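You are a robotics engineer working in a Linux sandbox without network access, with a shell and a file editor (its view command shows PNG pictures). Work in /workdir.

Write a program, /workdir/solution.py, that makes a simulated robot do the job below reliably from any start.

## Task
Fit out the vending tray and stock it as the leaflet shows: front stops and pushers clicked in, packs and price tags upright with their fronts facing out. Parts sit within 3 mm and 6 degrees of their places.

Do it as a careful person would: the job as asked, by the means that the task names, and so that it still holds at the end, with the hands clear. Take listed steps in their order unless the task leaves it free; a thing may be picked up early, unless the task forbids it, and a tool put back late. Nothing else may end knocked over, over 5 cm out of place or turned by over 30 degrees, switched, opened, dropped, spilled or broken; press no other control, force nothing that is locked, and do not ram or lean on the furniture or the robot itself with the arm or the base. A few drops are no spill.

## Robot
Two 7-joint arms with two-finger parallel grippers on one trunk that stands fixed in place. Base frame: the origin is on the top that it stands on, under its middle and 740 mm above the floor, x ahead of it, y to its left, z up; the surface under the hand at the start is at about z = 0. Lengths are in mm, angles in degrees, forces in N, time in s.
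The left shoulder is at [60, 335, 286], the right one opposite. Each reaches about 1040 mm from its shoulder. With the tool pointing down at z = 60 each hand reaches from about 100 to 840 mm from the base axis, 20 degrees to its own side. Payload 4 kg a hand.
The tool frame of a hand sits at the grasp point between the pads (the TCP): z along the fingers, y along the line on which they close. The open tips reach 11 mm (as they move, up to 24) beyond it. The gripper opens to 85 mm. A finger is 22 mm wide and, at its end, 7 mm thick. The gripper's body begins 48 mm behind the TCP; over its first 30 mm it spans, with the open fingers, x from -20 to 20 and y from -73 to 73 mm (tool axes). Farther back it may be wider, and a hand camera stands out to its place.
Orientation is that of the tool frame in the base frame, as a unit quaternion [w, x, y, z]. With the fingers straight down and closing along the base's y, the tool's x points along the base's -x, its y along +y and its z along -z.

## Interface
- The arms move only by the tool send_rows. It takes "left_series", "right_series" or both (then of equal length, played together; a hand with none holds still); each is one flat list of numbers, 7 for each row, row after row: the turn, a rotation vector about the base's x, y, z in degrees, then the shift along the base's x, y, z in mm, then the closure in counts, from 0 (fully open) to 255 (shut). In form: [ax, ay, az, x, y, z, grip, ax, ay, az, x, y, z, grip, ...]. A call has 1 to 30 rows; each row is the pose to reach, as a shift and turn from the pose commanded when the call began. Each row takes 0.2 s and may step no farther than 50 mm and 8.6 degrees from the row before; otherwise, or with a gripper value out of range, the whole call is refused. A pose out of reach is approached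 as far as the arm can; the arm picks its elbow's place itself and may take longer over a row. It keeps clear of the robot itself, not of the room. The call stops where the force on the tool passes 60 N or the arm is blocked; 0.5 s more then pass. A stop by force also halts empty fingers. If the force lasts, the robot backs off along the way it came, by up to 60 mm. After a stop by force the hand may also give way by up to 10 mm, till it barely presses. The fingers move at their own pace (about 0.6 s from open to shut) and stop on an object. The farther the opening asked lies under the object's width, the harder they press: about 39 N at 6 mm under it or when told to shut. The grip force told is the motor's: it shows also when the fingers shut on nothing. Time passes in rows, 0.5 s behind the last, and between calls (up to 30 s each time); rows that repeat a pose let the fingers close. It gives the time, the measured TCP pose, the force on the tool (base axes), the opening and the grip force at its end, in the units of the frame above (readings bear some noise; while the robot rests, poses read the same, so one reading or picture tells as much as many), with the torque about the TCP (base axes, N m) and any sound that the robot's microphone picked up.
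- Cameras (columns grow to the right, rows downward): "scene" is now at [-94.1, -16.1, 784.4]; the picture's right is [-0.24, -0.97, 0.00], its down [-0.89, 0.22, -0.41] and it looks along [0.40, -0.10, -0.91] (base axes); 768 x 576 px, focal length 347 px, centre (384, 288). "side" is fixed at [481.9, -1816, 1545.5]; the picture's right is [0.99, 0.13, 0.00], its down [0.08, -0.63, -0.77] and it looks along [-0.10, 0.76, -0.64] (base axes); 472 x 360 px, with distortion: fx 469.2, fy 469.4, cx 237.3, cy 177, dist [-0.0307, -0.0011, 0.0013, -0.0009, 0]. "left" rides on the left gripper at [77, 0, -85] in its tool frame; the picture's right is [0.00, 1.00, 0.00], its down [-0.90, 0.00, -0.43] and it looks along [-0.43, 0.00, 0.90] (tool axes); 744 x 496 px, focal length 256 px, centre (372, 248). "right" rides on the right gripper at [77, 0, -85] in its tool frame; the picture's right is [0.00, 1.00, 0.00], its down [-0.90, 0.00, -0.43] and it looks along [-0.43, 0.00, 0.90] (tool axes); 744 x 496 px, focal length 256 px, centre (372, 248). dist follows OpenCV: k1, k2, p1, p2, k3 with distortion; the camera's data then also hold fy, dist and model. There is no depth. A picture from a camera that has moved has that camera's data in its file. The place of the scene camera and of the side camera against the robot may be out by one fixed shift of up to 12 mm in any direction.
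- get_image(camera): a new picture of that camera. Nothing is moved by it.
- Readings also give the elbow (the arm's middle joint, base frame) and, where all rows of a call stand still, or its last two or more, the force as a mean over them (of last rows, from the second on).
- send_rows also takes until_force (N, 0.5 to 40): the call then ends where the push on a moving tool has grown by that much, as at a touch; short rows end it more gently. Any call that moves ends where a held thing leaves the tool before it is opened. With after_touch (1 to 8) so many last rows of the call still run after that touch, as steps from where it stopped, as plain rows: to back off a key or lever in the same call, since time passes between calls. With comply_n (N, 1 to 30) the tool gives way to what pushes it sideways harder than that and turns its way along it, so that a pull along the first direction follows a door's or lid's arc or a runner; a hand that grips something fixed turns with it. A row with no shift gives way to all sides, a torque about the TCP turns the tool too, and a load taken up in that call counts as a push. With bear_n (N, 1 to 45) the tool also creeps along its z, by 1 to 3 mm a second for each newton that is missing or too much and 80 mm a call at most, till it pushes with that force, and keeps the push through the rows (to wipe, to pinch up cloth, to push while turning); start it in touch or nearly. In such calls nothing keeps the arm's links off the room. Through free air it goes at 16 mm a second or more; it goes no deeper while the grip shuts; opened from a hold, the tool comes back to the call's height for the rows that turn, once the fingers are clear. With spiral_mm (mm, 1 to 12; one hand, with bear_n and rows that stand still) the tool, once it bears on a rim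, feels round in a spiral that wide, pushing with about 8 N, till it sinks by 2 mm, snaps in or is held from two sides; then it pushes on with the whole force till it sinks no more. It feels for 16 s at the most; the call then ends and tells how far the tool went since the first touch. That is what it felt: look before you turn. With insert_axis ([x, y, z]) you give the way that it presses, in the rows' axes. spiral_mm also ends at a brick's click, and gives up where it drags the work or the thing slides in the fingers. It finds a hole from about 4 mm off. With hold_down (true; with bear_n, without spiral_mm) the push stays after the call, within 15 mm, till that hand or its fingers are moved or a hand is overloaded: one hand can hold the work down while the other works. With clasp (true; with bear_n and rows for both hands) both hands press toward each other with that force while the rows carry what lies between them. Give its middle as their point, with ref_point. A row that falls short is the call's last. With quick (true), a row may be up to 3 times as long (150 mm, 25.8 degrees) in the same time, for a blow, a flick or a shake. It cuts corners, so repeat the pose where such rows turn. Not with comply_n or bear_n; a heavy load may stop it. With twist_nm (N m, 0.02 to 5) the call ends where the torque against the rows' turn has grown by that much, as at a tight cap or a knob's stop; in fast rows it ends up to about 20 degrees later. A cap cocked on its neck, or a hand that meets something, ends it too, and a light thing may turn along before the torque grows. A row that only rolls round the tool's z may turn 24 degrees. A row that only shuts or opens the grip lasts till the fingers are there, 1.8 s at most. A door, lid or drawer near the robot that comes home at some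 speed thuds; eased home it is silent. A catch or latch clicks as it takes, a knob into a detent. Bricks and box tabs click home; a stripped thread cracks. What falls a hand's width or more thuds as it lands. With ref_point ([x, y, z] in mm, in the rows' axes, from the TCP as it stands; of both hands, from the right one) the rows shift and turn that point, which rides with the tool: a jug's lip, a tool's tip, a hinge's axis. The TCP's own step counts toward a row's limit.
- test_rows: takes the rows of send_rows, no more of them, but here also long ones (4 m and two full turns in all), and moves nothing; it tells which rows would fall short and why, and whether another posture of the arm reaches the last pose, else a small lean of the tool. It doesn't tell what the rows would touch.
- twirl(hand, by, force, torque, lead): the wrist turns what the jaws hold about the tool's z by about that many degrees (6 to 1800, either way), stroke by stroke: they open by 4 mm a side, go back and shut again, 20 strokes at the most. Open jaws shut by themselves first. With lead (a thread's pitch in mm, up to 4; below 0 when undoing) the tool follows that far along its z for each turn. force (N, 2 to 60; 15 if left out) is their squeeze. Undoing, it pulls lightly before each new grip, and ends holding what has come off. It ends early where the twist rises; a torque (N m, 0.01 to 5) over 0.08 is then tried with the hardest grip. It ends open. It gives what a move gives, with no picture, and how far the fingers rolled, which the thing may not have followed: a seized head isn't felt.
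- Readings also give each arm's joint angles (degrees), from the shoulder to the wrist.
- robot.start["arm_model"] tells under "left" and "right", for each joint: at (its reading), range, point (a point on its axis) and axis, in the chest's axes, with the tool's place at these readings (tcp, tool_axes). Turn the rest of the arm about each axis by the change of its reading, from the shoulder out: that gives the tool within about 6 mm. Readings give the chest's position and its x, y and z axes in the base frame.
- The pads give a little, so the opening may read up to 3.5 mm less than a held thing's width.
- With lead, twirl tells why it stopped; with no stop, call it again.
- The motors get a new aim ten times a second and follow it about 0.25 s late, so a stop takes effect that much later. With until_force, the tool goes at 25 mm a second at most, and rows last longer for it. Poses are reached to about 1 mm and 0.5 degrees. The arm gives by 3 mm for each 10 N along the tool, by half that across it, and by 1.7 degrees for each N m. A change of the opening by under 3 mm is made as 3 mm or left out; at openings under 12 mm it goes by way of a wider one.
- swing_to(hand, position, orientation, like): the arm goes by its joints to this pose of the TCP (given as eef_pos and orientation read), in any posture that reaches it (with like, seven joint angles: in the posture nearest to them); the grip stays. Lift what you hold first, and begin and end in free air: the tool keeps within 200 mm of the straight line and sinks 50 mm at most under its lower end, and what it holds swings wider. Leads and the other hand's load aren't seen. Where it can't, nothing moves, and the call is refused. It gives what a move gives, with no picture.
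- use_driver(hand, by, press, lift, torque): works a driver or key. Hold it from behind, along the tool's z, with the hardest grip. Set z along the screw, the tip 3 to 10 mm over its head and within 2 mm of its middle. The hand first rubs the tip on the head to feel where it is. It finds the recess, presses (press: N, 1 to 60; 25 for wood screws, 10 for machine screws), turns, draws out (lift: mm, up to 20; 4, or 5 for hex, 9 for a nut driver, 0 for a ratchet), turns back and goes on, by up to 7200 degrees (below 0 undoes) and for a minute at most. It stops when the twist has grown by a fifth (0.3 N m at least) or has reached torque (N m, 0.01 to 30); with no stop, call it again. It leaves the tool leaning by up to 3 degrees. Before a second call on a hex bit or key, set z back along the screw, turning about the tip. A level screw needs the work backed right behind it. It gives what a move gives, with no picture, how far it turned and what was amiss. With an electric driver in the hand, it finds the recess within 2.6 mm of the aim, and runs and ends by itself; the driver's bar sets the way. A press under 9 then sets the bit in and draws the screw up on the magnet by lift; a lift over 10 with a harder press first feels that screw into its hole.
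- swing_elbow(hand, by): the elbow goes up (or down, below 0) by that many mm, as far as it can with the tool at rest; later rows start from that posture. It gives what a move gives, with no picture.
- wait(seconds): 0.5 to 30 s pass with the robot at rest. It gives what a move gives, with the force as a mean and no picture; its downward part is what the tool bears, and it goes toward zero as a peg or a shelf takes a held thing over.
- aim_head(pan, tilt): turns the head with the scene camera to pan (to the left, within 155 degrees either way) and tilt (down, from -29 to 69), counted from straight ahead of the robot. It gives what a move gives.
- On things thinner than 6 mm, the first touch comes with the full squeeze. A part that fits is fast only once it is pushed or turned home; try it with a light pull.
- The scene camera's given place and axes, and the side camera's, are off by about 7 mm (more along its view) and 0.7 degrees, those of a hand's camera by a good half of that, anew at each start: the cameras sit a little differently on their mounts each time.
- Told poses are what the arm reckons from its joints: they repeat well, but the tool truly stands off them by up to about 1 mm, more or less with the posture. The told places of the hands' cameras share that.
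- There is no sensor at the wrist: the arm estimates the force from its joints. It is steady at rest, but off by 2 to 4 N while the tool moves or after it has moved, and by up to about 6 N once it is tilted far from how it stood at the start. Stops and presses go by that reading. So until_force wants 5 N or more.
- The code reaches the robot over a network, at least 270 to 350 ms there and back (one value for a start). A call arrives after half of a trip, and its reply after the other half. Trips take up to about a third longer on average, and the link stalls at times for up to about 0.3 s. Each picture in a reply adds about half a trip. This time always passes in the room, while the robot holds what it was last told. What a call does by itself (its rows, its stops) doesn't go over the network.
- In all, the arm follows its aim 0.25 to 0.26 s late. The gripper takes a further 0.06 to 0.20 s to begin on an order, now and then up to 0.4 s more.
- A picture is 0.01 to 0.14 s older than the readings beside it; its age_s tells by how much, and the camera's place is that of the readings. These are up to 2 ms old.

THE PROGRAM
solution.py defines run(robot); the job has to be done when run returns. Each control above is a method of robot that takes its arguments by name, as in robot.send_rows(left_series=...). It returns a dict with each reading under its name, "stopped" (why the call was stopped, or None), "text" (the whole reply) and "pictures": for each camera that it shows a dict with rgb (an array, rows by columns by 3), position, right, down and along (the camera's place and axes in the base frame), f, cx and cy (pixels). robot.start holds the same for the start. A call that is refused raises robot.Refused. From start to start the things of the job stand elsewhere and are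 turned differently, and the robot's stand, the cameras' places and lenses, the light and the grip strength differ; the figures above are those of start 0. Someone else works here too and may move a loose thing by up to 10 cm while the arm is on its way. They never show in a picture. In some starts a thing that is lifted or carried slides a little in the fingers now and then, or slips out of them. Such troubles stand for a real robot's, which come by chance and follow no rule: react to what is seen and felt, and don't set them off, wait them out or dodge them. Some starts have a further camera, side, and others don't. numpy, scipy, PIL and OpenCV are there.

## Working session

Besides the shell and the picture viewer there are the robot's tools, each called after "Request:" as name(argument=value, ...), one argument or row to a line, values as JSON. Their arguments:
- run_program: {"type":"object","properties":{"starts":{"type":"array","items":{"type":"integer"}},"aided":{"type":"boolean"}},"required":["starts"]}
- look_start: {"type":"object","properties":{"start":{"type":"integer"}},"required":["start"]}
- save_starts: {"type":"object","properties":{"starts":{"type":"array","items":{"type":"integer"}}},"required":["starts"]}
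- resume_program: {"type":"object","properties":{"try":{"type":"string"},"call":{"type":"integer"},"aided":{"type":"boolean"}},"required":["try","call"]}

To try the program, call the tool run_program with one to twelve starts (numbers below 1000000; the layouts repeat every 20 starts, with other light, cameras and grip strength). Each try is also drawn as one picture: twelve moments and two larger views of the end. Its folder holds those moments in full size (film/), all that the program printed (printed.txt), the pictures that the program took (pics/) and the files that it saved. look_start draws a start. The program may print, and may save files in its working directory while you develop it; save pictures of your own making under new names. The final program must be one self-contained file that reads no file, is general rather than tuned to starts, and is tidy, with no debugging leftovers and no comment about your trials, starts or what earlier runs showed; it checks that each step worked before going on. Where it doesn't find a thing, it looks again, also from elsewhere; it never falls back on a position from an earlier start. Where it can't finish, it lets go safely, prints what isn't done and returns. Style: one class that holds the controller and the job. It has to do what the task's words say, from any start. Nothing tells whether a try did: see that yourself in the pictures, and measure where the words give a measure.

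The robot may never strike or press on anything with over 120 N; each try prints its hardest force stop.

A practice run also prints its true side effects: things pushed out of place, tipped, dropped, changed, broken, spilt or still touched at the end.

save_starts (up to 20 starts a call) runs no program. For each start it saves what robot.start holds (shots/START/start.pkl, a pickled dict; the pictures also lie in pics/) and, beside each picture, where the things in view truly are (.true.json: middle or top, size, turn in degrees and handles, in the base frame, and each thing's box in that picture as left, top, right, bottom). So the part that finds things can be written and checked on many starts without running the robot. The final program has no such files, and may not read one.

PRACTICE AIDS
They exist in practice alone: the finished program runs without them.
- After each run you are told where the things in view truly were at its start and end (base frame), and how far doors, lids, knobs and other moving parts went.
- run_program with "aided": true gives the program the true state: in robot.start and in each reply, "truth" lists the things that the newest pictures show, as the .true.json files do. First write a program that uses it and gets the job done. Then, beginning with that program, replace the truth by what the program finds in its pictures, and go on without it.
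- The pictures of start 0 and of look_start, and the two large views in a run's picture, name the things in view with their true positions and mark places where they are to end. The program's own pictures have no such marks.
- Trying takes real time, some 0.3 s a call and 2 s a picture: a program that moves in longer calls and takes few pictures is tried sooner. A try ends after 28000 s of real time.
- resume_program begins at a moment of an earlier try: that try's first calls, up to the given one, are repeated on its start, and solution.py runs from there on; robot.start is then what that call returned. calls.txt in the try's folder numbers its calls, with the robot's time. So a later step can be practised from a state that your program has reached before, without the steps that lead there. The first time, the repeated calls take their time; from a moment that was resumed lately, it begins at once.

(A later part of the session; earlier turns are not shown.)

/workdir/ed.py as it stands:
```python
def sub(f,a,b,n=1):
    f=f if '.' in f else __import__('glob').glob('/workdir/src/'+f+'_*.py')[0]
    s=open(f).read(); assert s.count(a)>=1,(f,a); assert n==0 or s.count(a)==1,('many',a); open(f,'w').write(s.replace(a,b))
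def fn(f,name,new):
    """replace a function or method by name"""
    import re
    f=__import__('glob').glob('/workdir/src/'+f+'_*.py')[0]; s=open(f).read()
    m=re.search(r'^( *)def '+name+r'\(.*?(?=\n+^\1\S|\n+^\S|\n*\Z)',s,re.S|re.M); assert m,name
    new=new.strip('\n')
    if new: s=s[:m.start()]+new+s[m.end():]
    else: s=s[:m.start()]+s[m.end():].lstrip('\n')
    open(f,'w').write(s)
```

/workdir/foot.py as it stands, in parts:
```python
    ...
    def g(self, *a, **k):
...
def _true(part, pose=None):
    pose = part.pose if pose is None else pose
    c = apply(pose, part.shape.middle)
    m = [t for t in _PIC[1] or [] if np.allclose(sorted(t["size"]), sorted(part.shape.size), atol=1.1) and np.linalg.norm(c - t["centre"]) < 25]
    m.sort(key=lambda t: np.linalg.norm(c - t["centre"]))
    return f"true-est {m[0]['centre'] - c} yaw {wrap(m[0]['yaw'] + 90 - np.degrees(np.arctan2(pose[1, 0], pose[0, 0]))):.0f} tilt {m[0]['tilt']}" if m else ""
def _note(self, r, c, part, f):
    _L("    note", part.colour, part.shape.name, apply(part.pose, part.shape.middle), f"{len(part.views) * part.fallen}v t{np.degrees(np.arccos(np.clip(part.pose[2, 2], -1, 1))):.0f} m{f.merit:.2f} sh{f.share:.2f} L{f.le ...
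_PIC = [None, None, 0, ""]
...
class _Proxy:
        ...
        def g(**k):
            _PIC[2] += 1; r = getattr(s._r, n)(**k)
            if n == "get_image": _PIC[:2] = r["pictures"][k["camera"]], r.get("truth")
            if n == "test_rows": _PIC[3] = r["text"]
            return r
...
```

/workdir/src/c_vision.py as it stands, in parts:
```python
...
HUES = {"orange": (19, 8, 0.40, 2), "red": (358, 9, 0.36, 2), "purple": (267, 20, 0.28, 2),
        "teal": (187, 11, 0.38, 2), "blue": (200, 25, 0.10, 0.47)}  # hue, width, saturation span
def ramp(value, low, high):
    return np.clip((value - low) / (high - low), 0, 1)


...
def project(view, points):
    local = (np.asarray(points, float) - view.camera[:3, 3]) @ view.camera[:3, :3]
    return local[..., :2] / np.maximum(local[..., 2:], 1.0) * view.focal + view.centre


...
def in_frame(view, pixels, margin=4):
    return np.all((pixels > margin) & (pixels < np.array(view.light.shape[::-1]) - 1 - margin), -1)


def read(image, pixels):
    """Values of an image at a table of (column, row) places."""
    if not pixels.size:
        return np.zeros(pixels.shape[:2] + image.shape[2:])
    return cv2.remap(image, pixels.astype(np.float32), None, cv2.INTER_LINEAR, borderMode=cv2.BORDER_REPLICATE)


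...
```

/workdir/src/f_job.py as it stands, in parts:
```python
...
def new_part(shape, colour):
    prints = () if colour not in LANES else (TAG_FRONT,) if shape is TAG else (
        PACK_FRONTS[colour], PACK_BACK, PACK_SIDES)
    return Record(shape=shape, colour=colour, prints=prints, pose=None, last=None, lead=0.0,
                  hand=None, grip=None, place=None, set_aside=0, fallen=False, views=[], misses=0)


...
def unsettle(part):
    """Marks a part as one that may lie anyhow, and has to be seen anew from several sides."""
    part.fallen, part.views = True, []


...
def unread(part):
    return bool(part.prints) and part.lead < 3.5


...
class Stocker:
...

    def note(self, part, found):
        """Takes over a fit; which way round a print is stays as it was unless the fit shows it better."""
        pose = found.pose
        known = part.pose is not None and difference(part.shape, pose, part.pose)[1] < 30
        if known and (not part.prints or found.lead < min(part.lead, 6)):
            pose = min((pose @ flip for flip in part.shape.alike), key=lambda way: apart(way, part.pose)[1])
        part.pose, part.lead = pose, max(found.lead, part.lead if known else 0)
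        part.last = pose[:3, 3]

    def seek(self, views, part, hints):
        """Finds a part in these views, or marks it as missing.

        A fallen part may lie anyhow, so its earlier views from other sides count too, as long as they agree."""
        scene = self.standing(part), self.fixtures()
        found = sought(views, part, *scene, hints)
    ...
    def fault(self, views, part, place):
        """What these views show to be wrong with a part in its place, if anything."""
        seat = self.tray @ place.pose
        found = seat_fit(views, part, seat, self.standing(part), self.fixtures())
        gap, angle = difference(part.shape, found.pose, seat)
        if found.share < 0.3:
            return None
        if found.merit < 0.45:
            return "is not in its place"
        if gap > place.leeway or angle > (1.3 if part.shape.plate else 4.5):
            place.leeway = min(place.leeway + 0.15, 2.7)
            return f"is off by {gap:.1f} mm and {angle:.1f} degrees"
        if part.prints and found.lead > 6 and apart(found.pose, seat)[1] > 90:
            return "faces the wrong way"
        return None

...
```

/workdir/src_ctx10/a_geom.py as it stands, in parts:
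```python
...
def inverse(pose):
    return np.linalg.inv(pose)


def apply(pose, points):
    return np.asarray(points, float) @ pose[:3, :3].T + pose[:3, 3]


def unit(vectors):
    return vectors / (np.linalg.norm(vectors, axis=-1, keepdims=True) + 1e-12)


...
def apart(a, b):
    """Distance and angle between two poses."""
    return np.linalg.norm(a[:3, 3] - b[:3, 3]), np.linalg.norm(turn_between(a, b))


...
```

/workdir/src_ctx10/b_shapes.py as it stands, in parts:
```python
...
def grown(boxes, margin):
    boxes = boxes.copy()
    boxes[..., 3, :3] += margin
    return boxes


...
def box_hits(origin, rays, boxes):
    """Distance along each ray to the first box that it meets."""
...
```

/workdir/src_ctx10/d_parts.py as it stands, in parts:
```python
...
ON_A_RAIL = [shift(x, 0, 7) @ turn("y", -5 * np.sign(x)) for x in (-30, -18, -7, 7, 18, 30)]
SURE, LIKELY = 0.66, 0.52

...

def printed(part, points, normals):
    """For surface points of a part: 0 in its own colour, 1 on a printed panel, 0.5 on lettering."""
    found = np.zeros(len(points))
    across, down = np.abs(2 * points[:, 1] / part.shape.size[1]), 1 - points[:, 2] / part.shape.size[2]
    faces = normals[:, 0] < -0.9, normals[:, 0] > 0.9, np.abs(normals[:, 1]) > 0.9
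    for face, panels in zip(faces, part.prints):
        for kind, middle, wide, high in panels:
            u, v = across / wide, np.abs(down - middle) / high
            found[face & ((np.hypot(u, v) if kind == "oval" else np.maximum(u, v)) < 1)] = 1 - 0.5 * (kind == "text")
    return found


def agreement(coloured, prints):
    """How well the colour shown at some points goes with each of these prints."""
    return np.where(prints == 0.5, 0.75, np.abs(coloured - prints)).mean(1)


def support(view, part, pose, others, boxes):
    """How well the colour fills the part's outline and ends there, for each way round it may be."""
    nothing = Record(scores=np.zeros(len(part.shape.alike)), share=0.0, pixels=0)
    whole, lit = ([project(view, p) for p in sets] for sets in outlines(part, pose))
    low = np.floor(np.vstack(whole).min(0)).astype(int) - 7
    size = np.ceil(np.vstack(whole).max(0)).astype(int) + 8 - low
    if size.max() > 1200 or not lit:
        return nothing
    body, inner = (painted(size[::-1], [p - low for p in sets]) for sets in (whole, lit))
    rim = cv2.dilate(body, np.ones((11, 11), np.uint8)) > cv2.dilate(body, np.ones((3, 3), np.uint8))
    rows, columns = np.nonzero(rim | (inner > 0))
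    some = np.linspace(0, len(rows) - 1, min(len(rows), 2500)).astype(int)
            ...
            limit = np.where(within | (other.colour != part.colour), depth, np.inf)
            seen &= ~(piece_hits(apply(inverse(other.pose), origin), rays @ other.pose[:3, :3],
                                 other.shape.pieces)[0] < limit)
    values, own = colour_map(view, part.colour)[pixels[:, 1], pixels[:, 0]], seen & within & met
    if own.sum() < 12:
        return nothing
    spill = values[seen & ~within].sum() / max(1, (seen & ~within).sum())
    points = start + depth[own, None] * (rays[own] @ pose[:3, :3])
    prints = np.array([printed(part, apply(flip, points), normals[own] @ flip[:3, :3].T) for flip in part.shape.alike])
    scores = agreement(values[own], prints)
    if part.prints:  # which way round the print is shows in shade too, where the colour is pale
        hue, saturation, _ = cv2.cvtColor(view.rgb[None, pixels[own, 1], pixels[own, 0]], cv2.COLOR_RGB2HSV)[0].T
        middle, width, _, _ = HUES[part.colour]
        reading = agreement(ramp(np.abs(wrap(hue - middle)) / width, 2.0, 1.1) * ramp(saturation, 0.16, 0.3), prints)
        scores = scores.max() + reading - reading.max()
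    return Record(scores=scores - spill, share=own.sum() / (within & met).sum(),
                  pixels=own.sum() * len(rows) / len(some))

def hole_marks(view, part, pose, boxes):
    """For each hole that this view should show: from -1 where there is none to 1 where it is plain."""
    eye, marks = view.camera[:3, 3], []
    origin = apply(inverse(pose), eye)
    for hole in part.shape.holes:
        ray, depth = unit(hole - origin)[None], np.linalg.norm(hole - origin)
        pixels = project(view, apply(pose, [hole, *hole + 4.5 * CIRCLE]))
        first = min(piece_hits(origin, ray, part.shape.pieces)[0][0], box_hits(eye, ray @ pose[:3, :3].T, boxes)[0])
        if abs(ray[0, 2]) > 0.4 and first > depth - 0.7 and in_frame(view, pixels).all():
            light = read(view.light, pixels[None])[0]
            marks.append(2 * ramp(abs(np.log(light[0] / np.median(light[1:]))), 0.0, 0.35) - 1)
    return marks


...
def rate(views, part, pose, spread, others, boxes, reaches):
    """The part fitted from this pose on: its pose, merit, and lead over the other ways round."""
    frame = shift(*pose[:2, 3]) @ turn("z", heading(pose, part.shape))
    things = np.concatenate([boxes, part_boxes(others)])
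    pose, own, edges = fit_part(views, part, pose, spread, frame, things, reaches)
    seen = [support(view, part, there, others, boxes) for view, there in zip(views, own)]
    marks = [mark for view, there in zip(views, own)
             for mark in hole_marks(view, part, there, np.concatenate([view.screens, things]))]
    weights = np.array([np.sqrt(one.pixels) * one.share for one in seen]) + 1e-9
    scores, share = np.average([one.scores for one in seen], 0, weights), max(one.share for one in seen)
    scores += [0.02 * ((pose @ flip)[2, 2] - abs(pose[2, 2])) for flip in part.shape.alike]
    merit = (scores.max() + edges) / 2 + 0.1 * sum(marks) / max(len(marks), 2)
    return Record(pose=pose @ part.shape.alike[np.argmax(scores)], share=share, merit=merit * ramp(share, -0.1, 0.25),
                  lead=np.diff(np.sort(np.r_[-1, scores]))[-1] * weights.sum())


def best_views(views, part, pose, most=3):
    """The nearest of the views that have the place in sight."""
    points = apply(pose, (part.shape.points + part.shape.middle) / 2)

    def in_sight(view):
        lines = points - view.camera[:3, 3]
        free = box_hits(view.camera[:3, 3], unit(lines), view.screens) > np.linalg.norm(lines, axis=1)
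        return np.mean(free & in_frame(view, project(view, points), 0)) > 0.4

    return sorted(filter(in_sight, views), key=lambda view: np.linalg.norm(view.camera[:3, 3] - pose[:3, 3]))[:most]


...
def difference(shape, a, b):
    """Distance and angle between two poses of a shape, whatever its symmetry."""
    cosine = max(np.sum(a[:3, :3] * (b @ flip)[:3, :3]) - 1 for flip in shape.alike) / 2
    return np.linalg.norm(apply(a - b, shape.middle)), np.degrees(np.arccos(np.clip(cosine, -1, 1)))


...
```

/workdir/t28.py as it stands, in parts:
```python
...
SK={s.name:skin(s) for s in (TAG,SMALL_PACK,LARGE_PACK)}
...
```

View /workdir/pics/a.png

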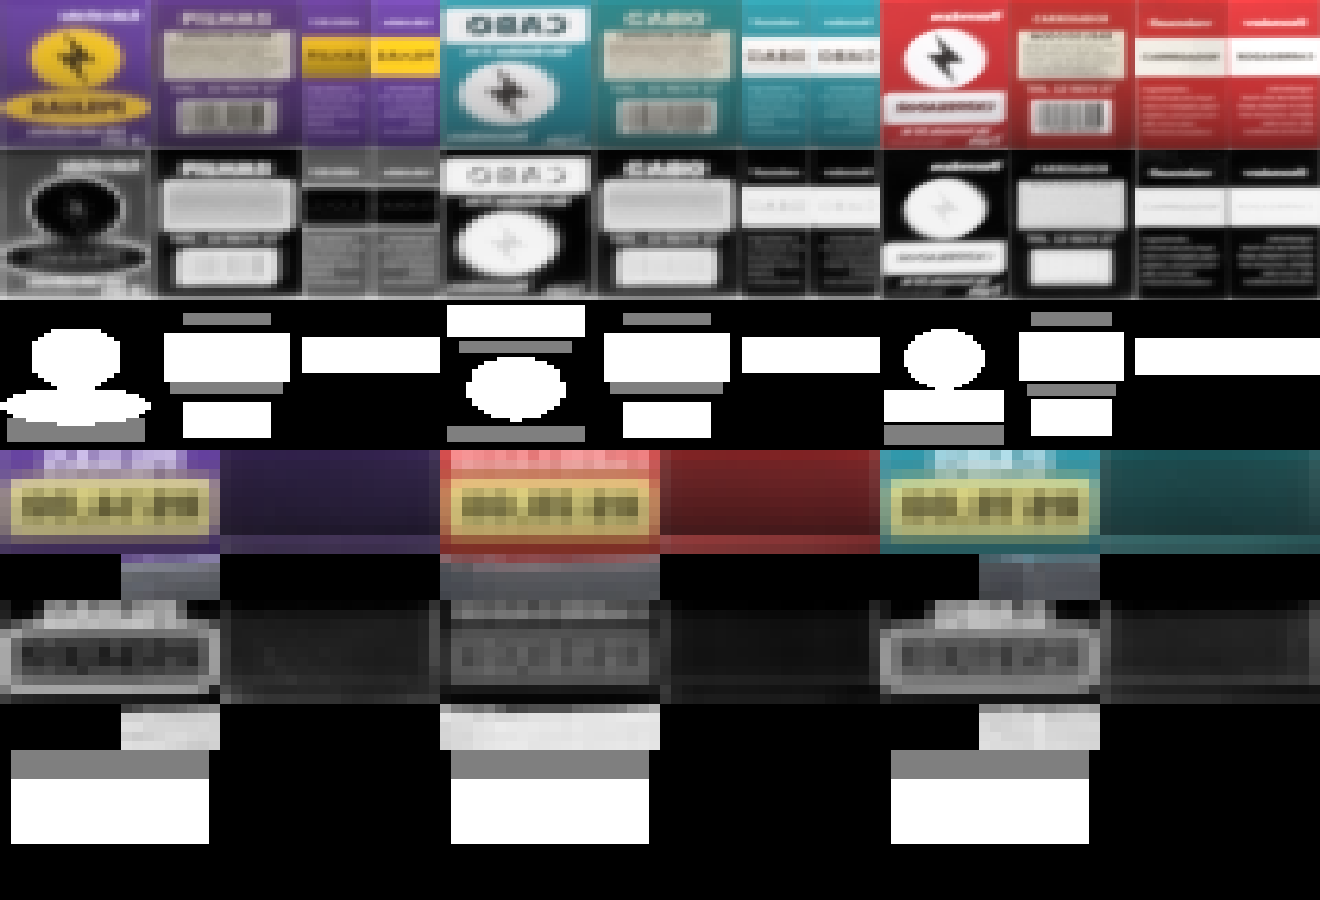

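```bash
cd /workdir && export OMP_NUM_THREADS=1; cat > t30.py <<'E'
from t29 import *
EXP={}
def expected(sh,col):
    if (sh,col) not in EXP:
        K=SK[sh]; p=new_part(SH[sh],col); EXP[sh,col]=np.array([printed(p,apply(f,K[:,:3]),K[:,3:]@f[:3,:3].T) for f in SH[sh].alike])
    return EXP[sh,col]
def ev(d,lo=.18,hi=.4):
    K=SK[d['shape']]; n=(K[:,3]<0).sum(); K=K[d['idx']]; rgb=d['rgb'].astype(float); cos=d['cos'].astype(float)
    if not len(K): return np.zeros(4),0,0
    tint=(rgb/rgb.mean(1,keepdims=True))@np.cos(np.radians(HUES[d['colour']][0]-np.array([0,120,240])))
    ink=np.zeros(len(K)); face=K[:,3]*2+K[:,4]; refs=[]
    for k in np.unique(face):
        ref=np.percentile(tint[face==k],90); refs.append(ref); ink[face==k]=ramp(tint[face==k]/max(ref,FLOOR),0.85,0.15)
    w=ramp(cos,lo,hi)*ramp(cos*d['scale'],0.05,0.3)/n
    return -100*((ink-expected(d['shape'],d['colour'])[:,d['idx']])**2)@w, w[np.abs(K[:,3])>0].sum(), (K[:,3]<0).any()
FLOOR=float(sys.argv[1]) if len(sys.argv)>1 else .4
if __name__=='__main__':
  R={}
  for d in D:
    e,w,front=ev(d); m=e[0]-e[1:].max(); d['m']=m
    R.setdefault((d['shape'],d['colour'],d['seated'],bool(front)),[]).append((m,w,d['old']))
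    if m<-2.5: print(d['f'][5:],d['shape'],d['colour'],d['seated'],(e-e[0]).round(0),round(w,2),round(d['old'],1),round(d['merit'],2))
  for k in sorted(R):
    r=np.array(R[k]); g=r[:,1]>.3
    print(k,len(r),np.percentile(r[:,0],[0,1,25,50,75,95]).round(1),'per w',np.percentile(r[g,0]/r[g,1],[0,2,50]).round() if g.any() else '')
E
python3 t30.py
```

```text
016_start40/v066.pkl price tag purple True [ 0. 41.  0. 17.] 0.56 -11.0 0.58
016_start40/v085.pkl small pack purple True [ 0. -6. -1.  4.] 0.39 0.2 0.76
016_start41/v046.pkl price tag red False [  0. -13.   4. -13.] 0.43 -0.4 0.68
016_start41/v070.pkl large pack red False [0. 1. 6. 1.] 0.24 -2.8 0.54
016_start41/v075.pkl price tag red True [0. 2. 3. 2.] 0.4 4.6 0.74
016_start42/v008.pkl price tag red False [0. 5. 2. 5.] 0.3 1.3 0.68
016_start43/v082.pkl small pack purple True [ 0. -6. -1.  4.] 0.39 0.5 0.78
016_start46/v003.pkl price tag red False [ 0.  4. -1.  4.] 0.62 4.1 0.76
016_start46/v010.pkl small pack teal False [ 0.  0. 11. 11.] 0.0 -5.7 0.51
016_start46/v011.pkl price tag red False [ 0.  4. -2.  4.] 0.62 3.8 0.77
016_start46/v052.pkl small pack teal False [ 0. -4.  3. -7.] 0.59 -0.1 0.5
016_start46/v079.pkl small pack purple True [ 0. -5. -0.  3.] 0.28 0.2 0.81
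016_start47/v008.pkl price tag red False [0. 5. 2. 5.] 0.27 1.1 0.69
016_start47/v079.pkl small pack purple True [ 0. -4. -2.  3.] 0.28 0.7 0.8
016_start48/v005.pkl price tag red False [0. 5. 2. 5.] 0.62 5.0 0.84
016_start48/v011.pkl price tag red False [0. 8. 2. 8.] 0.62 4.5 0.79
016_start48/v067.pkl price tag red True [0. 2. 3. 2.] 0.39 5.5 0.75
016_start48/v070.pkl small pack teal False [  0. -11.   3.  -9.] 0.95 -1.5 0.61
016_start48/v090.pkl small pack purple True [ 0. -5. -2.  3.] 0.32 1.2 0.84
016_start49/v008.pkl price tag red False [0. 3. 1. 3.] 0.16 1.2 0.7
016_start49/v010.pkl small pack teal False [0. 0. 9. 9.] 0.0 -8.2 0.52
016_start50/v003.pkl price tag red False [ 0. 13.  6. 13.] 0.62 3.0 0.74
016_start50/v005.pkl price tag red False [0. 7. 2. 7.] 0.62 6.5 0.78
016_start50/v011.pkl price tag red False [0. 8. 4. 8.] 0.62 3.9 0.78
016_start50/v014.pkl price tag red False [ 0. 14.  5. 14.] 0.62 2.5 0.73
016_start50/v015.pkl price tag red False [ 0. 15.  6. 15.] 0.62 4.9 0.72
016_start50/v016.pkl price tag red False [0. 3. 2. 3.] 0.32 1.7 0.64
016_start50/v018.pkl price tag red False [0. 9. 4. 9.] 0.62 3.2 0.75
016_start50/v028.pkl price tag red False [0. 4. 0. 4.] 0.3 1.5 0.73
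016_start50/v052.pkl large pack red False [0. 0. 8. 8.] 0.0 -5.6 0.62
016_start52/v008.pkl price tag red False [0. 9. 4. 9.] 0.56 0.9 0.66
016_start52/v097.pkl small pack purple True [ 0. -6. -2.  3.] 0.36 1.1 0.8
016_start55/v003.pkl price tag red False [0. 3. 1. 3.] 0.62 4.1 0.79
016_start55/v081.pkl small pack purple True [ 0. -5. -3.  3.] 0.34 0.1 0.79
016_start57/v093.pkl small pack purple True [ 0. -5. -3.  3.] 0.33 0.8 0.79
017_start61/v007.pkl price tag red False [ 0.  3. -5.  3.] 0.66 2.2 0.73
017_start61/v051.pkl small pack purple False [0. 0. 6. 6.] 0.0 -2.6 0.52
017_start61/v061.pkl price tag red True [0. 5. 4. 5.] 0.4 4.7 0.73
017_start61/v080.pkl small pack purple True [ 0. -4. -1.  3.] 0.31 0.4 0.78
017_start62/v008.pkl price tag red False [0. 5. 1. 5.] 0.36 1.4 0.68
017_start62/v081.pkl small pack purple True [ 0. -5. -3.  3.] 0.36 1.1 0.79
017_start65/v079.pkl small pack purple True [ 0. -5. -1.  3.] 0.3 0.5 0.81
017_start68/v011.pkl price tag red False [ 0. 13.  5. 13.] 0.62 4.0 0.77
017_start68/v058.pkl price tag red False [ 0.  4. -6.  4.] 0.59 4.6 0.72
017_start68/v090.pkl price tag red False [ 0.  3. -3.  3.] 0.45 3.5 0.74
017_start68/v096.pkl price tag red False [ 0.  3. -5.  3.] 0.59 4.2 0.75
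017_start69/v066.pkl price tag purple True [ 0. 10.  0. 17.] 0.56 -5.0 0.5
017_start73/v079.pkl small pack purple True [ 0. -6. -3.  3.] 0.35 1.3 0.84
017_start74/v007.pkl price tag red False [ 0.  3. -6.  3.] 0.68 3.6 0.76
017_start74/v008.pkl price tag red False [0. 8. 6. 8.] 0.53 1.2 0.64
017_start74/v011.pkl large pack red False [ 0.  4. 19. 10.] 0.44 -14.9 0.64
017_start76/v010.pkl small pack teal False [0. 0. 6. 6.] 0.0 -7.1 0.53
017_start76/v032.pkl small pack purple False [0. 0. 8. 8.] 0.0 -7.5 0.53
017_start76/v055.pkl small pack teal False [0. 0. 4. 4.] 0.0 -2.7 0.54
017_start76/v062.pkl price tag red True [0. 4. 4. 4.] 0.56 3.3 0.76
017_start76/v063.pkl price tag red True [0. 7. 5. 7.] 0.55 3.5 0.72
017_start76/v082.pkl small pack purple True [ 0. -4. -1.  3.] 0.3 0.5 0.81
017_start78/v083.pkl small pack purple True [ 0. -4. -1.  3.] 0.3 0.6 0.81
017_start79/v040.pkl small pack teal False [ 0. -1. -9.  4.] 0.52 -1.3 0.56
017_start79/v114.pkl large pack red False [0. 0. 9. 9.] 0.0 -6.2 0.56
017_start79/v122.pkl price tag purple True [ 0. 18.  0. 17.] 0.56 -5.0 0.51
018_start80/v008.pkl price tag red False [0. 5. 2. 5.] 0.56 0.8 0.69
018_start80/v099.pkl small pack purple True [ 0. -5.  1.  5.] 0.37 -0.3 0.8
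018_start80/v118.pkl small pack purple True [ 0. -7. -3.  5.] 0.41 0.4 0.78
018_start80/v129.pkl small pack purple True [ 0. -7. -3.  4.] 0.41 0.9 0.79
018_start80/v137.pkl small pack purple True [ 0. -6. -1.  5.] 0.39 0.5 0.78
018_start80/v144.pkl small pack purple True [ 0. -7. -3.  4.] 0.41 0.4 0.79
018_start80/v147.pkl small pack purple True [ 0. -8. -4.  3.] 0.42 0.7 0.8
018_start80/v154.pkl small pack purple True [ 0. -6. -1.  4.] 0.39 0.1 0.78
018_start82/v008.pkl price tag red False [ 0.  4. -0.  4.] 0.31 1.8 0.73
018_start83/v149.pkl small pack purple True [ 0. -6. -3.  3.] 0.41 0.9 0.81
018_start84/v002.pkl price tag red False [ 0.  3. -1.  3.] 0.32 1.8 0.78
018_start84/v061.pkl small pack purple False [0. 0. 5. 5.] 0.0 -4.0 0.63
018_start84/v091.pkl price tag teal True [ 0. -9.  5. -9.] 0.48 -1.9 0.77
018_start84/v092.pkl price tag teal True [ 0. -8.  8. -8.] 0.53 -2.6 0.79
018_start84/v105.pkl small pack purple True [ 0. -5. -1.  3.] 0.31 0.5 0.81
018_start86/v003.pkl price tag red False [0. 9. 4. 9.] 0.59 3.2 0.77
018_start86/v005.pkl price tag red False [0. 7. 2. 7.] 0.61 5.5 0.79
018_start86/v011.pkl price tag red False [ 0. 10.  4. 10.] 0.61 3.7 0.78
018_start86/v014.pkl price tag red False [0. 6. 3. 6.] 0.61 2.9 0.79
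018_start86/v074.pkl small pack teal False [ 0. -4.  5. -5.] 0.6 -0.8 0.51
018_start87/v008.pkl price tag red False [0. 5. 2. 5.] 0.36 1.2 0.67
018_start87/v071.pkl small pack purple True [ 0. -5. -2.  3.] 0.32 1.3 0.82
018_start87/v086.pkl small pack purple True [ 0. -5. -2.  3.] 0.32 0.9 0.82
018_start88/v003.pkl price tag red False [0. 7. 3. 7.] 0.46 4.7 0.73
018_start88/v005.pkl price tag red False [0. 7. 3. 7.] 0.62 3.7 0.8
018_start88/v011.pkl price tag red False [ 0. 17.  8. 17.] 0.62 3.0 0.77
018_start88/v082.pkl small pack purple True [ 0. -4. -1.  3.] 0.3 0.4 0.77
018_start90/v082.pkl small pack purple True [ 0. -5. -2.  3.] 0.3 0.9 0.79
018_start90/v104.pkl small pack purple True [ 0. -4. -2.  3.] 0.28 0.9 0.81
018_start92/v113.pkl small pack purple True [ 0. -5. -2.  3.] 0.32 1.2 0.82
018_start92/v118.pkl small pack purple True [ 0. -5. -2.  3.] 0.31 0.7 0.82
018_start92/v125.pkl small pack purple True [ 0. -5. -1.  3.] 0.3 1.0 0.83
018_start95/v008.pkl price tag red False [0. 6. 3. 6.] 0.34 0.9 0.67
018_start95/v010.pkl small pack teal False [ 0. -3.  1. 11.] 0.42 -2.9 0.56
018_start95/v070.pkl small pack purple True [ 0. -5. -2.  3.] 0.31 0.6 0.82
018_start95/v074.pkl small pack purple True [ 0. -5. -3.  3.] 0.33 1.2 0.77
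018_start95/v074.pkl price tag purple True [  0. -13.   0.   6.] 0.56 -1.1 0.7
018_start95/v079.pkl small pack purple True [ 0. -5. -2.  3.] 0.34 1.1 0.78
018_start95/v079.pkl price tag purple True [  0. -17.   0.   3.] 0.56 0.0 0.73
018_start95/v079.pkl price tag teal True [  0. -16.   0.   3.] 0.56 -0.1 0.68
018_start95/v100.pkl small pack purple True [ 0. -5. -2.  4.] 0.29 0.8 0.8
018_start97/v004.pkl price tag red False [0. 4. 1. 4.] 0.47 4.1 0.77
018_start97/v005.pkl price tag red False [ 0. 17.  7. 17.] 0.59 4.3 0.81
018_start97/v011.pkl price tag red False [ 0. 11.  3. 11.] 0.62 3.8 0.78
018_start97/v048.pkl small pack purple False [ 0.  4.  2. -5.] 0.43 -1.1 0.61
018_start99/v002.pkl price tag teal False [0. 3. 3. 3.] 0.07 -4.2 0.56
018_start99/v018.pkl price tag red False [0. 0. 3. 0.] 0.56 2.8 0.77
018_start99/v079.pkl small pack purple True [ 0. -6. -2.  3.] 0.33 1.2 0.83
020_start100/v003.pkl price tag red False [ 0. 15.  8. 15.] 0.62 3.3 0.75
020_start100/v007.pkl price tag red False [0. 4. 2. 4.] 0.55 1.6 0.76
020_start100/v008.pkl price tag red False [0. 7. 5. 7.] 0.4 1.5 0.68
020_start100/v014.pkl price tag red False [0. 3. 3. 3.] 0.62 3.3 0.78
020_start100/v104.pkl small pack purple True [ 0. -7. -3.  3.] 0.42 1.1 0.8
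020_start101/v007.pkl price tag red False [ 0.  7. -4.  7.] 0.69 1.8 0.57
020_start101/v008.pkl price tag red False [ 0.  5. -2.  5.] 0.67 1.3 0.76
020_start101/v072.pkl large pack red False [ 0.  8.  3. -6.] 0.42 -3.6 0.53
020_start104/v081.pkl small pack purple True [ 0. -5. -1.  3.] 0.3 0.7 0.83
020_start105/v008.pkl price tag red False [ 0.  3. -0.  3.] 0.18 1.6 0.76
020_start105/v049.pkl large pack red False [ 0.  0. 11. 11.] 0.0 -11.4 0.56
020_start109/v008.pkl price tag red False [0. 8. 4. 8.] 0.61 1.2 0.66
020_start109/v009.pkl large pack red False [ 0. -6.  3. 12.] 0.34 -6.1 0.53
020_start109/v052.pkl small pack teal False [  0.   5. -19.  -6.] 0.78 -0.9 0.51
020_start109/v079.pkl small pack purple True [ 0. -6. -3.  3.] 0.34 1.1 0.82
020_start110/v041.pkl price tag red False [  0. -23.   3. -23.] 0.69 -4.1 0.57
020_start110/v096.pkl small pack purple True [ 0. -4. -2.  3.] 0.31 0.6 0.8
020_start111/v076.pkl small pack teal True [ 0.  3.  0. -0.] 0.23 -0.4 0.76
020_start111/v077.pkl small pack teal True [ 0.  4. -0.  1.] 0.31 -1.1 0.72
020_start111/v081.pkl small pack purple True [ 0. -5. -0.  3.] 0.32 0.5 0.82
020_start111/v081.pkl small pack teal True [ 0.  4. -0. -0.] 0.31 -0.9 0.81
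020_start113/v008.pkl price tag red False [ 0. 10.  6. 10.] 0.67 1.1 0.67
020_start113/v069.pkl price tag purple True [ 0. 16.  0. 17.] 0.56 -4.7 0.5
020_start113/v078.pkl small pack purple True [ 0. -5. -2.  4.] 0.32 0.7 0.81
020_start113/v087.pkl small pack purple True [ 0. -5. -2.  3.] 0.32 1.0 0.82
020_start114/v003.pkl price tag red False [0. 6. 6. 6.] 0.5 3.8 0.8
020_start114/v008.pkl price tag red False [0. 4. 5. 4.] 0.4 1.6 0.75
020_start114/v009.pkl price tag red False [0. 9. 7. 9.] 0.5 4.7 0.77
020_start114/v027.pkl price tag red False [0. 3. 3. 3.] 0.2 1.0 0.76
020_start114/v030.pkl price tag red False [0. 3. 2. 3.] 0.5 3.0 0.82
020_start114/v031.pkl price tag red False [0. 7. 6. 7.] 0.48 3.6 0.81
020_start114/v049.pkl price tag red False [0. 6. 5. 6.] 0.38 2.5 0.78
020_start114/v050.pkl price tag red False [ 0. 10.  7. 10.] 0.5 4.3 0.78
020_start114/v056.pkl price tag red False [0. 7. 7. 7.] 0.5 3.7 0.8
020_start114/v082.pkl price tag red False [ 0. 10.  8. 10.] 0.5 3.3 0.75
020_start114/v094.pkl price tag red False [0. 8. 7. 8.] 0.5 4.5 0.81
020_start114/v097.pkl price tag red False [0. 9. 7. 9.] 0.5 2.8 0.8
020_start114/v100.pkl price tag red False [0. 5. 5. 5.] 0.5 4.0 0.82
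020_start114/v153.pkl small pack purple True [ 0. -4. -1.  3.] 0.28 1.0 0.83
020_start115/v003.pkl price tag red False [ 0. 12.  4. 12.] 0.62 4.5 0.75
020_start115/v004.pkl price tag red False [0. 5. 2. 5.] 0.41 3.9 0.82
020_start115/v008.pkl price tag red False [0. 3. 3. 3.] 0.14 0.9 0.7
020_start115/v010.pkl small pack teal False [ 0.  0. 10. 10.] 0.0 -5.0 0.62
020_start115/v011.pkl price tag red False [ 0. 11.  3. 11.] 0.6 3.6 0.78
020_start115/v016.pkl price tag red False [0. 9. 5. 9.] 0.57 4.7 0.71
020_start115/v018.pkl price tag red False [0. 8. 1. 8.] 0.62 3.7 0.74
020_start115/v026.pkl price tag red False [ 0.  3. -7.  3.] 0.69 3.7 0.7
020_start115/v054.pkl small pack purple False [0. 0. 3. 3.] 0.0 -1.0 0.63
020_start115/v081.pkl small pack purple True [ 0. -4.  1.  3.] 0.28 0.5 0.82
020_start116/v057.pkl small pack teal False [0. 0. 7. 7.] 0.0 -5.7 0.57
020_start116/v064.pkl price tag red True [0. 4. 4. 4.] 0.56 3.4 0.73
020_start116/v065.pkl price tag red True [0. 5. 4. 5.] 0.56 3.6 0.72
020_start118/v079.pkl small pack purple True [ 0. -5. -1.  3.] 0.33 -0.1 0.8
('large pack', 'red', False, False) 369 [-19.3  -6.3   0.    2.6  10.3  20.7] per w [-44.  11.  19.]
('large pack', 'red', False, True) 595 [-11.6  -0.    5.   10.3  13.5  15.9] per w [-34.   2.  16.]
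('large pack', 'red', True, False) 66 [ 0.   0.   6.9  7.6  8.5 10. ] per w [10. 10. 13.]
('large pack', 'red', True, True) 58 [ 0.   0.  10.2 11.5 12.3 13.2] per w [10. 11. 15.]
('price tag', 'purple', False, False) 152 [0. 0. 0. 0. 0. 0.] per w [0. 0. 0.]
('price tag', 'purple', False, True) 1015 [-2.3 -0.   6.9 19.3 28.3 30.2] per w [ 3. 24. 42.]
('price tag', 'purple', True, False) 795 [-41.3  -1.1   0.    0.    0.    0. ] per w [-74.   0.   0.]
('price tag', 'purple', True, True) 251 [-0.   0.   0.   0.   0.9 18.4] per w [32. 33. 36.]
('price tag', 'red', False, False) 533 [0. 0. 0. 0. 0. 0.] per w [0. 0. 0.]
('price tag', 'red', False, True) 1270 [-17.5  -9.7   0.   10.8  20.9  26.2] per w [-28. -16.  29.]
('price tag', 'red', True, False) 634 [-1.7 -0.   0.   0.   0.   0. ] per w [0. 0. 0.]
('price tag', 'red', True, True) 285 [-6.7 -4.4 -0.3  0.   0.   2.1] per w [-12. -12.   2.]
('price tag', 'teal', False, False) 546 [0. 0. 0. 0. 0. 0.] per w [0. 0. 0.]
('price tag', 'teal', False, True) 1278 [-3.   0.  10.3 24.  27.7 29.2] per w [-4. 10. 40.]
('price tag', 'teal', True, False) 541 [-3.1 -1.   0.   0.   0.   0. ] per w [-5. -1.  0.]
('price tag', 'teal', True, True) 280 [-8.  -0.   0.   0.   0.8 20.1] per w [-15. -12.  35.]
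('small pack', 'purple', False, False) 1500 [-4.9 -0.   0.   5.4 11.2 15.7] per w [-9.  5. 13.]
('small pack', 'purple', False, True) 604 [-8.  -0.   0.   1.4  8.3 15.8] per w [-2.  6. 13.]
('small pack', 'purple', True, False) 671 [-4.6 -4.   0.   0.   0.   4.2] per w [-13. -11.  -8.]
('small pack', 'purple', True, True) 360 [-0.2  0.   0.   0.1  2.6  5.3] per w [2. 3. 7.]
('small pack', 'teal', False, False) 982 [-11.1   0.    0.    0.2  11.1  23.3] per w [-8.  6. 18.]
('small pack', 'teal', False, True) 1673 [-10.7  -0.    3.6  10.3  15.9  21. ] per w [-25.   6.  18.]
('small pack', 'teal', True, False) 434 [-4.  -0.7  0.   0.   1.5  5.8] per w [-13.  -9.   9.]
('small pack', 'teal', True, True) 158 [-2.3 -2.   0.   1.4  7.   9.5] per w [ 4.  5. 13.]
```

```bash
cd /workdir && export OMP_NUM_THREADS=1; cat > t30.py <<'E'
from t29 import *
EXP={}
def expected(sh,col):
    if (sh,col) not in EXP:
        K=SK[sh]; p=new_part(SH[sh],col); EXP[sh,col]=np.array([printed(p,apply(f,K[:,:3]),K[:,3:]@f[:3,:3].T) for f in SH[sh].alike])
    return EXP[sh,col]
def ev(d,FLOOR,KK,lo=.18,hi=.4):
    K=SK[d['shape']]; n=(K[:,3]<0).sum(); K=K[d['idx']]; rgb=d['rgb'].astype(float); cos=d['cos'].astype(float)
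    if not len(K): return np.zeros(4),0,0
    c=(rgb/rgb.mean(1,keepdims=True))@np.exp(1j*np.radians(HUES[d['colour']][0]-np.array([0,120,240])))
    tint=c.real-KK*np.abs(c.imag)
    ink=np.zeros(len(K)); face=K[:,3]*2+K[:,4]
    for k in np.unique(face):
        ref=np.percentile(tint[face==k],90); ink[face==k]=ramp(tint[face==k]/max(ref,FLOOR),0.8,0.1)
    w=ramp(cos,lo,hi)*ramp(cos*d['scale'],0.05,0.3)/n*ramp(d['merit'],.55,.68)
    return -100*((ink-expected(d['shape'],d['colour'])[:,d['idx']])**2)@w, w[np.abs(K[:,3])>0].sum(), (K[:,3]<0).any()
if __name__=='__main__':
 for arg in sys.argv[1:]:
  A=list(map(float,arg.split(','))); R={}; bad=[]
  for d in D:
    if d['seated'] and d['colour']=='teal' and ('start111' in d['f'] or 'start84' in d['f']): continue
    e,w,front=ev(d,*A); m=e[0]-e[1:].max() if d['shape']=='price tag' else e[0]-e[1]
    if d['shape']=='price tag' and not front: 
        if m<-2.5: bad.append((round(m),d['f'][9:-4],d['colour']+' back'))
        continue
    R.setdefault((d['shape'],d['colour'],bool(front)),[]).append((m,w,d['old']))
    if m<-2.5: bad.append((round(m),d['f'][9:-4],d['colour']+d['shape'][0]))
  print(arg,len(bad),sorted(bad)[:8])
  for k in sorted(R):
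    r=np.array(R[k]); g=r[:,1]>.3
    print('  ',*k,np.percentile(r[g,0]/r[g,1],[0,2,10,50]).round())
E
python3 t30.py .3,0.7 .3,1.5 .15,1.5 .3,2.5
```

```text
.3,0.7 4 [(-10, 'start40/v066', 'purple back'), (-5, 'start41/v046', 'redp'), (-4, 'start95/v074', 'purple back'), (-3, 'start74/v011', 'redl')]
   large pack red False [-8. 14. 15. 20.]
   large pack red True [ 1. 11. 14. 16.]
   price tag purple True [ 7. 23. 32. 41.]
   price tag red True [-12.   5.  20.  37.]
   price tag teal True [ 4. 19. 33. 40.]
   small pack purple False [-4.  9. 11. 15.]
   small pack purple True [ 2.  6.  8. 14.]
   small pack teal False [11. 13. 17. 23.]
   small pack teal True [ 4. 12. 16. 20.]
.3,1.5 5 [(-11, 'start40/v066', 'purple back'), (-4, 'start41/v046', 'redp'), (-4, 'start95/v074', 'purple back'), (-3, 'start74/v011', 'redl'), (-3, 'start80/v146', 'purple back')]
   large pack red False [-8. 14. 15. 20.]
   large pack red True [ 1. 11. 13. 16.]
   price tag purple True [ 8. 23. 33. 42.]
   price tag red True [-9.  9. 26. 39.]
   price tag teal True [ 5. 20. 33. 40.]
   small pack purple False [-5.  8. 11. 15.]
   small pack purple True [ 1.  5.  8. 13.]
   small pack teal False [10. 12. 15. 21.]
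   small pack teal True [ 4. 12. 16. 20.]
.15,1.5 5 [(-10, 'start40/v066', 'purple back'), (-4, 'start41/v046', 'redp'), (-4, 'start95/v074', 'purple back'), (-3, 'start74/v011', 'redl'), (-3, 'start80/v146', 'purple back')]
   large pack red False [-8. 14. 15. 20.]
   large pack red True [ 1. 11. 13. 16.]
   price tag purple True [ 8. 22. 32. 42.]
   price tag red True [-9.  9. 26. 39.]
   price tag teal True [ 5. 20. 33. 40.]
   small pack purple False [-5.  8. 11. 15.]
   small pack purple True [ 1.  5.  8. 13.]
   small pack teal False [10. 12. 15. 21.]
   small pack teal True [ 4. 12. 16. 20.]
.3,2.5 23 [(-14, 'start74/v082', 'purple back'), (-12, 'start40/v066', 'purple back'), (-12, 'start74/v083', 'purple back'), (-7, 'start74/v060', 'purple back'), (-5, 'start46/v055', 'purple back'), (-4, 'start111/v063', 'purple back'), (-4, 'start111/v077', 'purple back'), (-4, 'start41/v069', 'purple back')]
   large pack red False [-8. 14. 16. 19.]
   large pack red True [ 1. 11. 13. 16.]
   price tag purple True [ 9. 23. 33. 42.]
   price tag red True [-2.  9. 27. 40.]
   price tag teal True [ 3. 21. 31. 41.]
   small pack purple False [-6.  6. 10. 14.]
   small pack purple True [-0.  3.  6. 13.]
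   small pack teal False [ 3.  8. 12. 19.]
   small pack teal True [ 4. 12. 16. 20.]
```

```bash
cd /workdir && export OMP_NUM_THREADS=1 && python3 - <<'E'
from ed import *
fn('d','printed','''
def printed(part, points, normals):
    """For each way round that a part may be, and each of these points of its surface:
    0 in its own colour, 1 on a printed panel, 0.5 on lettering."""
    found = np.zeros((len(part.shape.alike), len(points)))
    for ink, flip in zip(found, part.shape.alike):
        _, across, up = (apply(flip, points) / part.shape.size).T
        back, side, _ = (normals @ flip[:3, :3].T).T
        for face, panels in zip((back < -0.9, back > 0.9, np.abs(side) > 0.9), part.prints):
            for kind, middle, wide, high in panels:
                u, v = np.abs(2 * across) / wide, np.abs(1 - up - middle) / high
                within = (np.hypot(u, v) if kind == "oval" else np.maximum(u, v)) < 1
                ink[face & within] = 0.5 if kind == "text" else 1.0
    return found
''')
fn('d','agreement','''
def print_votes(part, pose, fit):
    """For each way round that the part may be at this pose, how well its prints go with the views of a fit.

    A face counts the less, the more it is seen edge-on or from afar."""
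    shape, votes = part.shape, np.zeros(len(part.shape.alike))
    faces = () if not part.prints else (X, -X) if shape.plate else (X, -X, Y, -Y)
    for (view, nudge), normal in itertools.product(fit.sightings, faces):
        across = np.abs(np.cross(Z, normal))
        local = shape.middle + shape.size * (normal / 2 + FACE_GRID @ [across, Z])
        eye, points = view.camera[:3, 3], apply(nudge @ pose, local)
        pixels, depth, rays = project(view, points), np.linalg.norm(points - eye, axis=1), unit(points - eye)
        facing = -rays @ pose[:3, :3] @ normal
        weights = ramp(facing, 0.18, 0.4) * ramp(facing * view.focal / depth, 0.05, 0.3) * in_frame(view, pixels, 1)
        weights *= box_hits(eye, rays, grown(np.concatenate([view.screens, fit.things]), 1)) > depth
        if weights.any():
            rgb = read(view.rgb, pixels[None])[0]
            chroma = rgb @ np.exp(1j * np.radians(HUES[part.colour][0] - np.arange(0, 360, 120))) / rgb.mean(1)
            tint = chroma.real - np.abs(chroma.imag)
            ink = ramp(tint / max(np.percentile(tint[weights > 0], 90), 0.3), 0.8, 0.1)
            errors = np.mean(weights * (ink - printed(part, local, normal)) ** 2, 1)
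            votes -= 100 * errors * (shape.size @ across) / shape.size[1]
    return votes * ramp(fit.merit, 0.52, 0.66)
''')
sub('d','return votes * ramp(fit.merit, 0.52, 0.66)','return votes * ramp(fit.merit, LIKELY, SURE)')
sub('d','SURE, LIKELY = 0.66, 0.52','FACE_GRID = np.array(list(itertools.product(np.linspace(-0.45, 0.45, 22), np.linspace(-0.46, 0.46, 34))))\nSURE, LIKELY = 0.66, 0.52')
sub('d','''    """How well the colour fills the part's outline and ends there, for each way round it may be."""
    nothing = Record(scores=np.zeros(len(part.shape.alike)), share=0.0, pixels=0)
''','''    """How well the colour fills the part's outline and ends there, and how much of the part is in sight."""
    nothing = Record(score=0.0, share=0.0, pixels=0)
''')
s=open('src/d_parts.py').read()
a=s.index('    prints = np.array([printed(part, apply(flip, points)'); b=s.index('def hole_marks')
s=s[:a]+'''    prints = printed(part, points, normals[own])
    score = np.where(prints == 0.5, 0.75, np.abs(values[own] - prints)).mean(1).max() - spill
    return Record(score=score, share=own.sum() / (within & met).sum(), pixels=own.sum() * len(rows) / len(some))


'''+s[b:]
a=s.index('    scores, share = np.average([one.scores'); b=s.index('def best_views')
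s=s[:a]+'''    score, share = np.average([one.score for one in seen], 0, weights), max(one.share for one in seen)
    merit = (score + edges) / 2 + 0.1 * sum(marks) / max(len(marks), 2)
    return Record(pose=pose, share=share, merit=merit * ramp(share, -0.1, 0.25), things=things,
                  sightings=[(view, there @ inverse(pose)) for view, there in zip(views, own)])


'''+s[b:]
open('src/d_parts.py','w').write(s)
sub('d','its pose, merit, and lead over the other ways round.','its pose, its merit, and the views and surroundings that it was fitted in.')
fn('f','note','''
    def note(self, part, found):
        """Takes over a fit. The votes on which way round a print is add up for as long as the part stays put."""
        ways = found.pose @ part.shape.alike
        if part.pose is not None and max(difference(part.shape, found.pose, part.pose)) < 25:
            pose = min(ways, key=lambda way: apart(way, part.pose)[1])
        else:
            pose, part.votes = found.pose, ways[:, 2, 2]
        votes = part.votes + print_votes(part, pose, found)
        best = np.argmax(votes)
        order = np.arange(len(votes)) ^ best  # two different half turns make the third
        part.pose, part.votes = pose @ part.shape.alike[best], np.maximum(votes[order] - votes[best], -20)
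        part.last = part.pose[:3, 3]
''')
sub('f','pose=None, last=None, lead=0.0,','pose=None, last=None, votes=np.zeros(len(shape.alike)),')
sub('f','''    """Marks a part as one that may lie anyhow, and has to be seen anew from several sides."""
    part.fallen, part.views = True, []''','''    """Marks a part as one that may lie anyhow, and has to be seen anew from several sides."""
    part.fallen, part.views, part.votes = True, [], np.maximum(part.votes, -3)''')
sub('f','return bool(part.prints) and part.lead < 3.5','return bool(part.prints) and part.votes[1:].max() > -6')
sub('f','if part.prints and found.lead > 6 and apart(found.pose, seat)[1] > 90:','if np.argmax(part.votes + print_votes(part, found.pose, found)) > 0:')
s=open('foot.py').read()
s=s.replace('L{f.lead:.0f}", _true(part))','", *part.votes[1:].round().astype(int) if part.prints else (), _true(part))').replace(' L{f.lead:.0f}"','", (lambda v: (v - v[0])[1:].round().astype(int))(print_votes(part, f.pose, f))')
open('foot.py','w').write(s)
E
grep -n "lead" src/*.py foot.py; grep -n "alike" src/*.py | cut -c1-140
```

```text
src/b_shapes.py:149:    """A kind of part. `alike` are the poses that leave its form unchanged; rounded edges show a little inside."""
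src/b_shapes.py:159:    alike = [flip for flip in flips if np.linalg.norm(
src/b_shapes.py:165:                    for flip in alike for rest in rests)
src/b_shapes.py:170:                  edges=np.vstack(edges), holes=np.array(holes), alike=alike, rests=rests, boxes=boxes, plate=plate)
src/d_parts.py:137:    found = np.zeros((len(part.shape.alike), len(points)))
src/d_parts.py:138:    for ink, flip in zip(found, part.shape.alike):
src/d_parts.py:153:    shape, votes = part.shape, np.zeros(len(part.shape.alike))
src/d_parts.py:229:    ups = [(rest @ flip)[2, :3] for rest in part.shape.rests for flip in part.shape.alike]
src/d_parts.py:390:        turns, spent = np.arange(0.0, 180.0 if len(part.shape.alike) > 1 else 360.0, 12), ((12, 12), 0.0)
src/d_parts.py:407:    cosine = max(np.sum(a[:3, :3] * (b @ flip)[:3, :3]) - 1 for flip in shape.alike) / 2
src/f_job.py:38:    return Record(shape=shape, colour=colour, prints=prints, pose=None, last=None, votes=np.zeros(len(shape.alike)),
src/f_job.py:267:        ways = found.pose @ part.shape.alike
src/f_job.py:275:        part.pose, part.votes = pose @ part.shape.alike[best], np.maximum(votes[order] - votes[best], -20)
src/f_job.py:428:        ways = np.array([place.pose @ flip for flip in (part.shape.alike[:1] if part.prints else part.shape.alike)])
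src/f_job.py:570:        ways = np.array([rest @ flip @ inverse(part.grip) for rest in part.shape.rests for flip in part.shape.alike])
```

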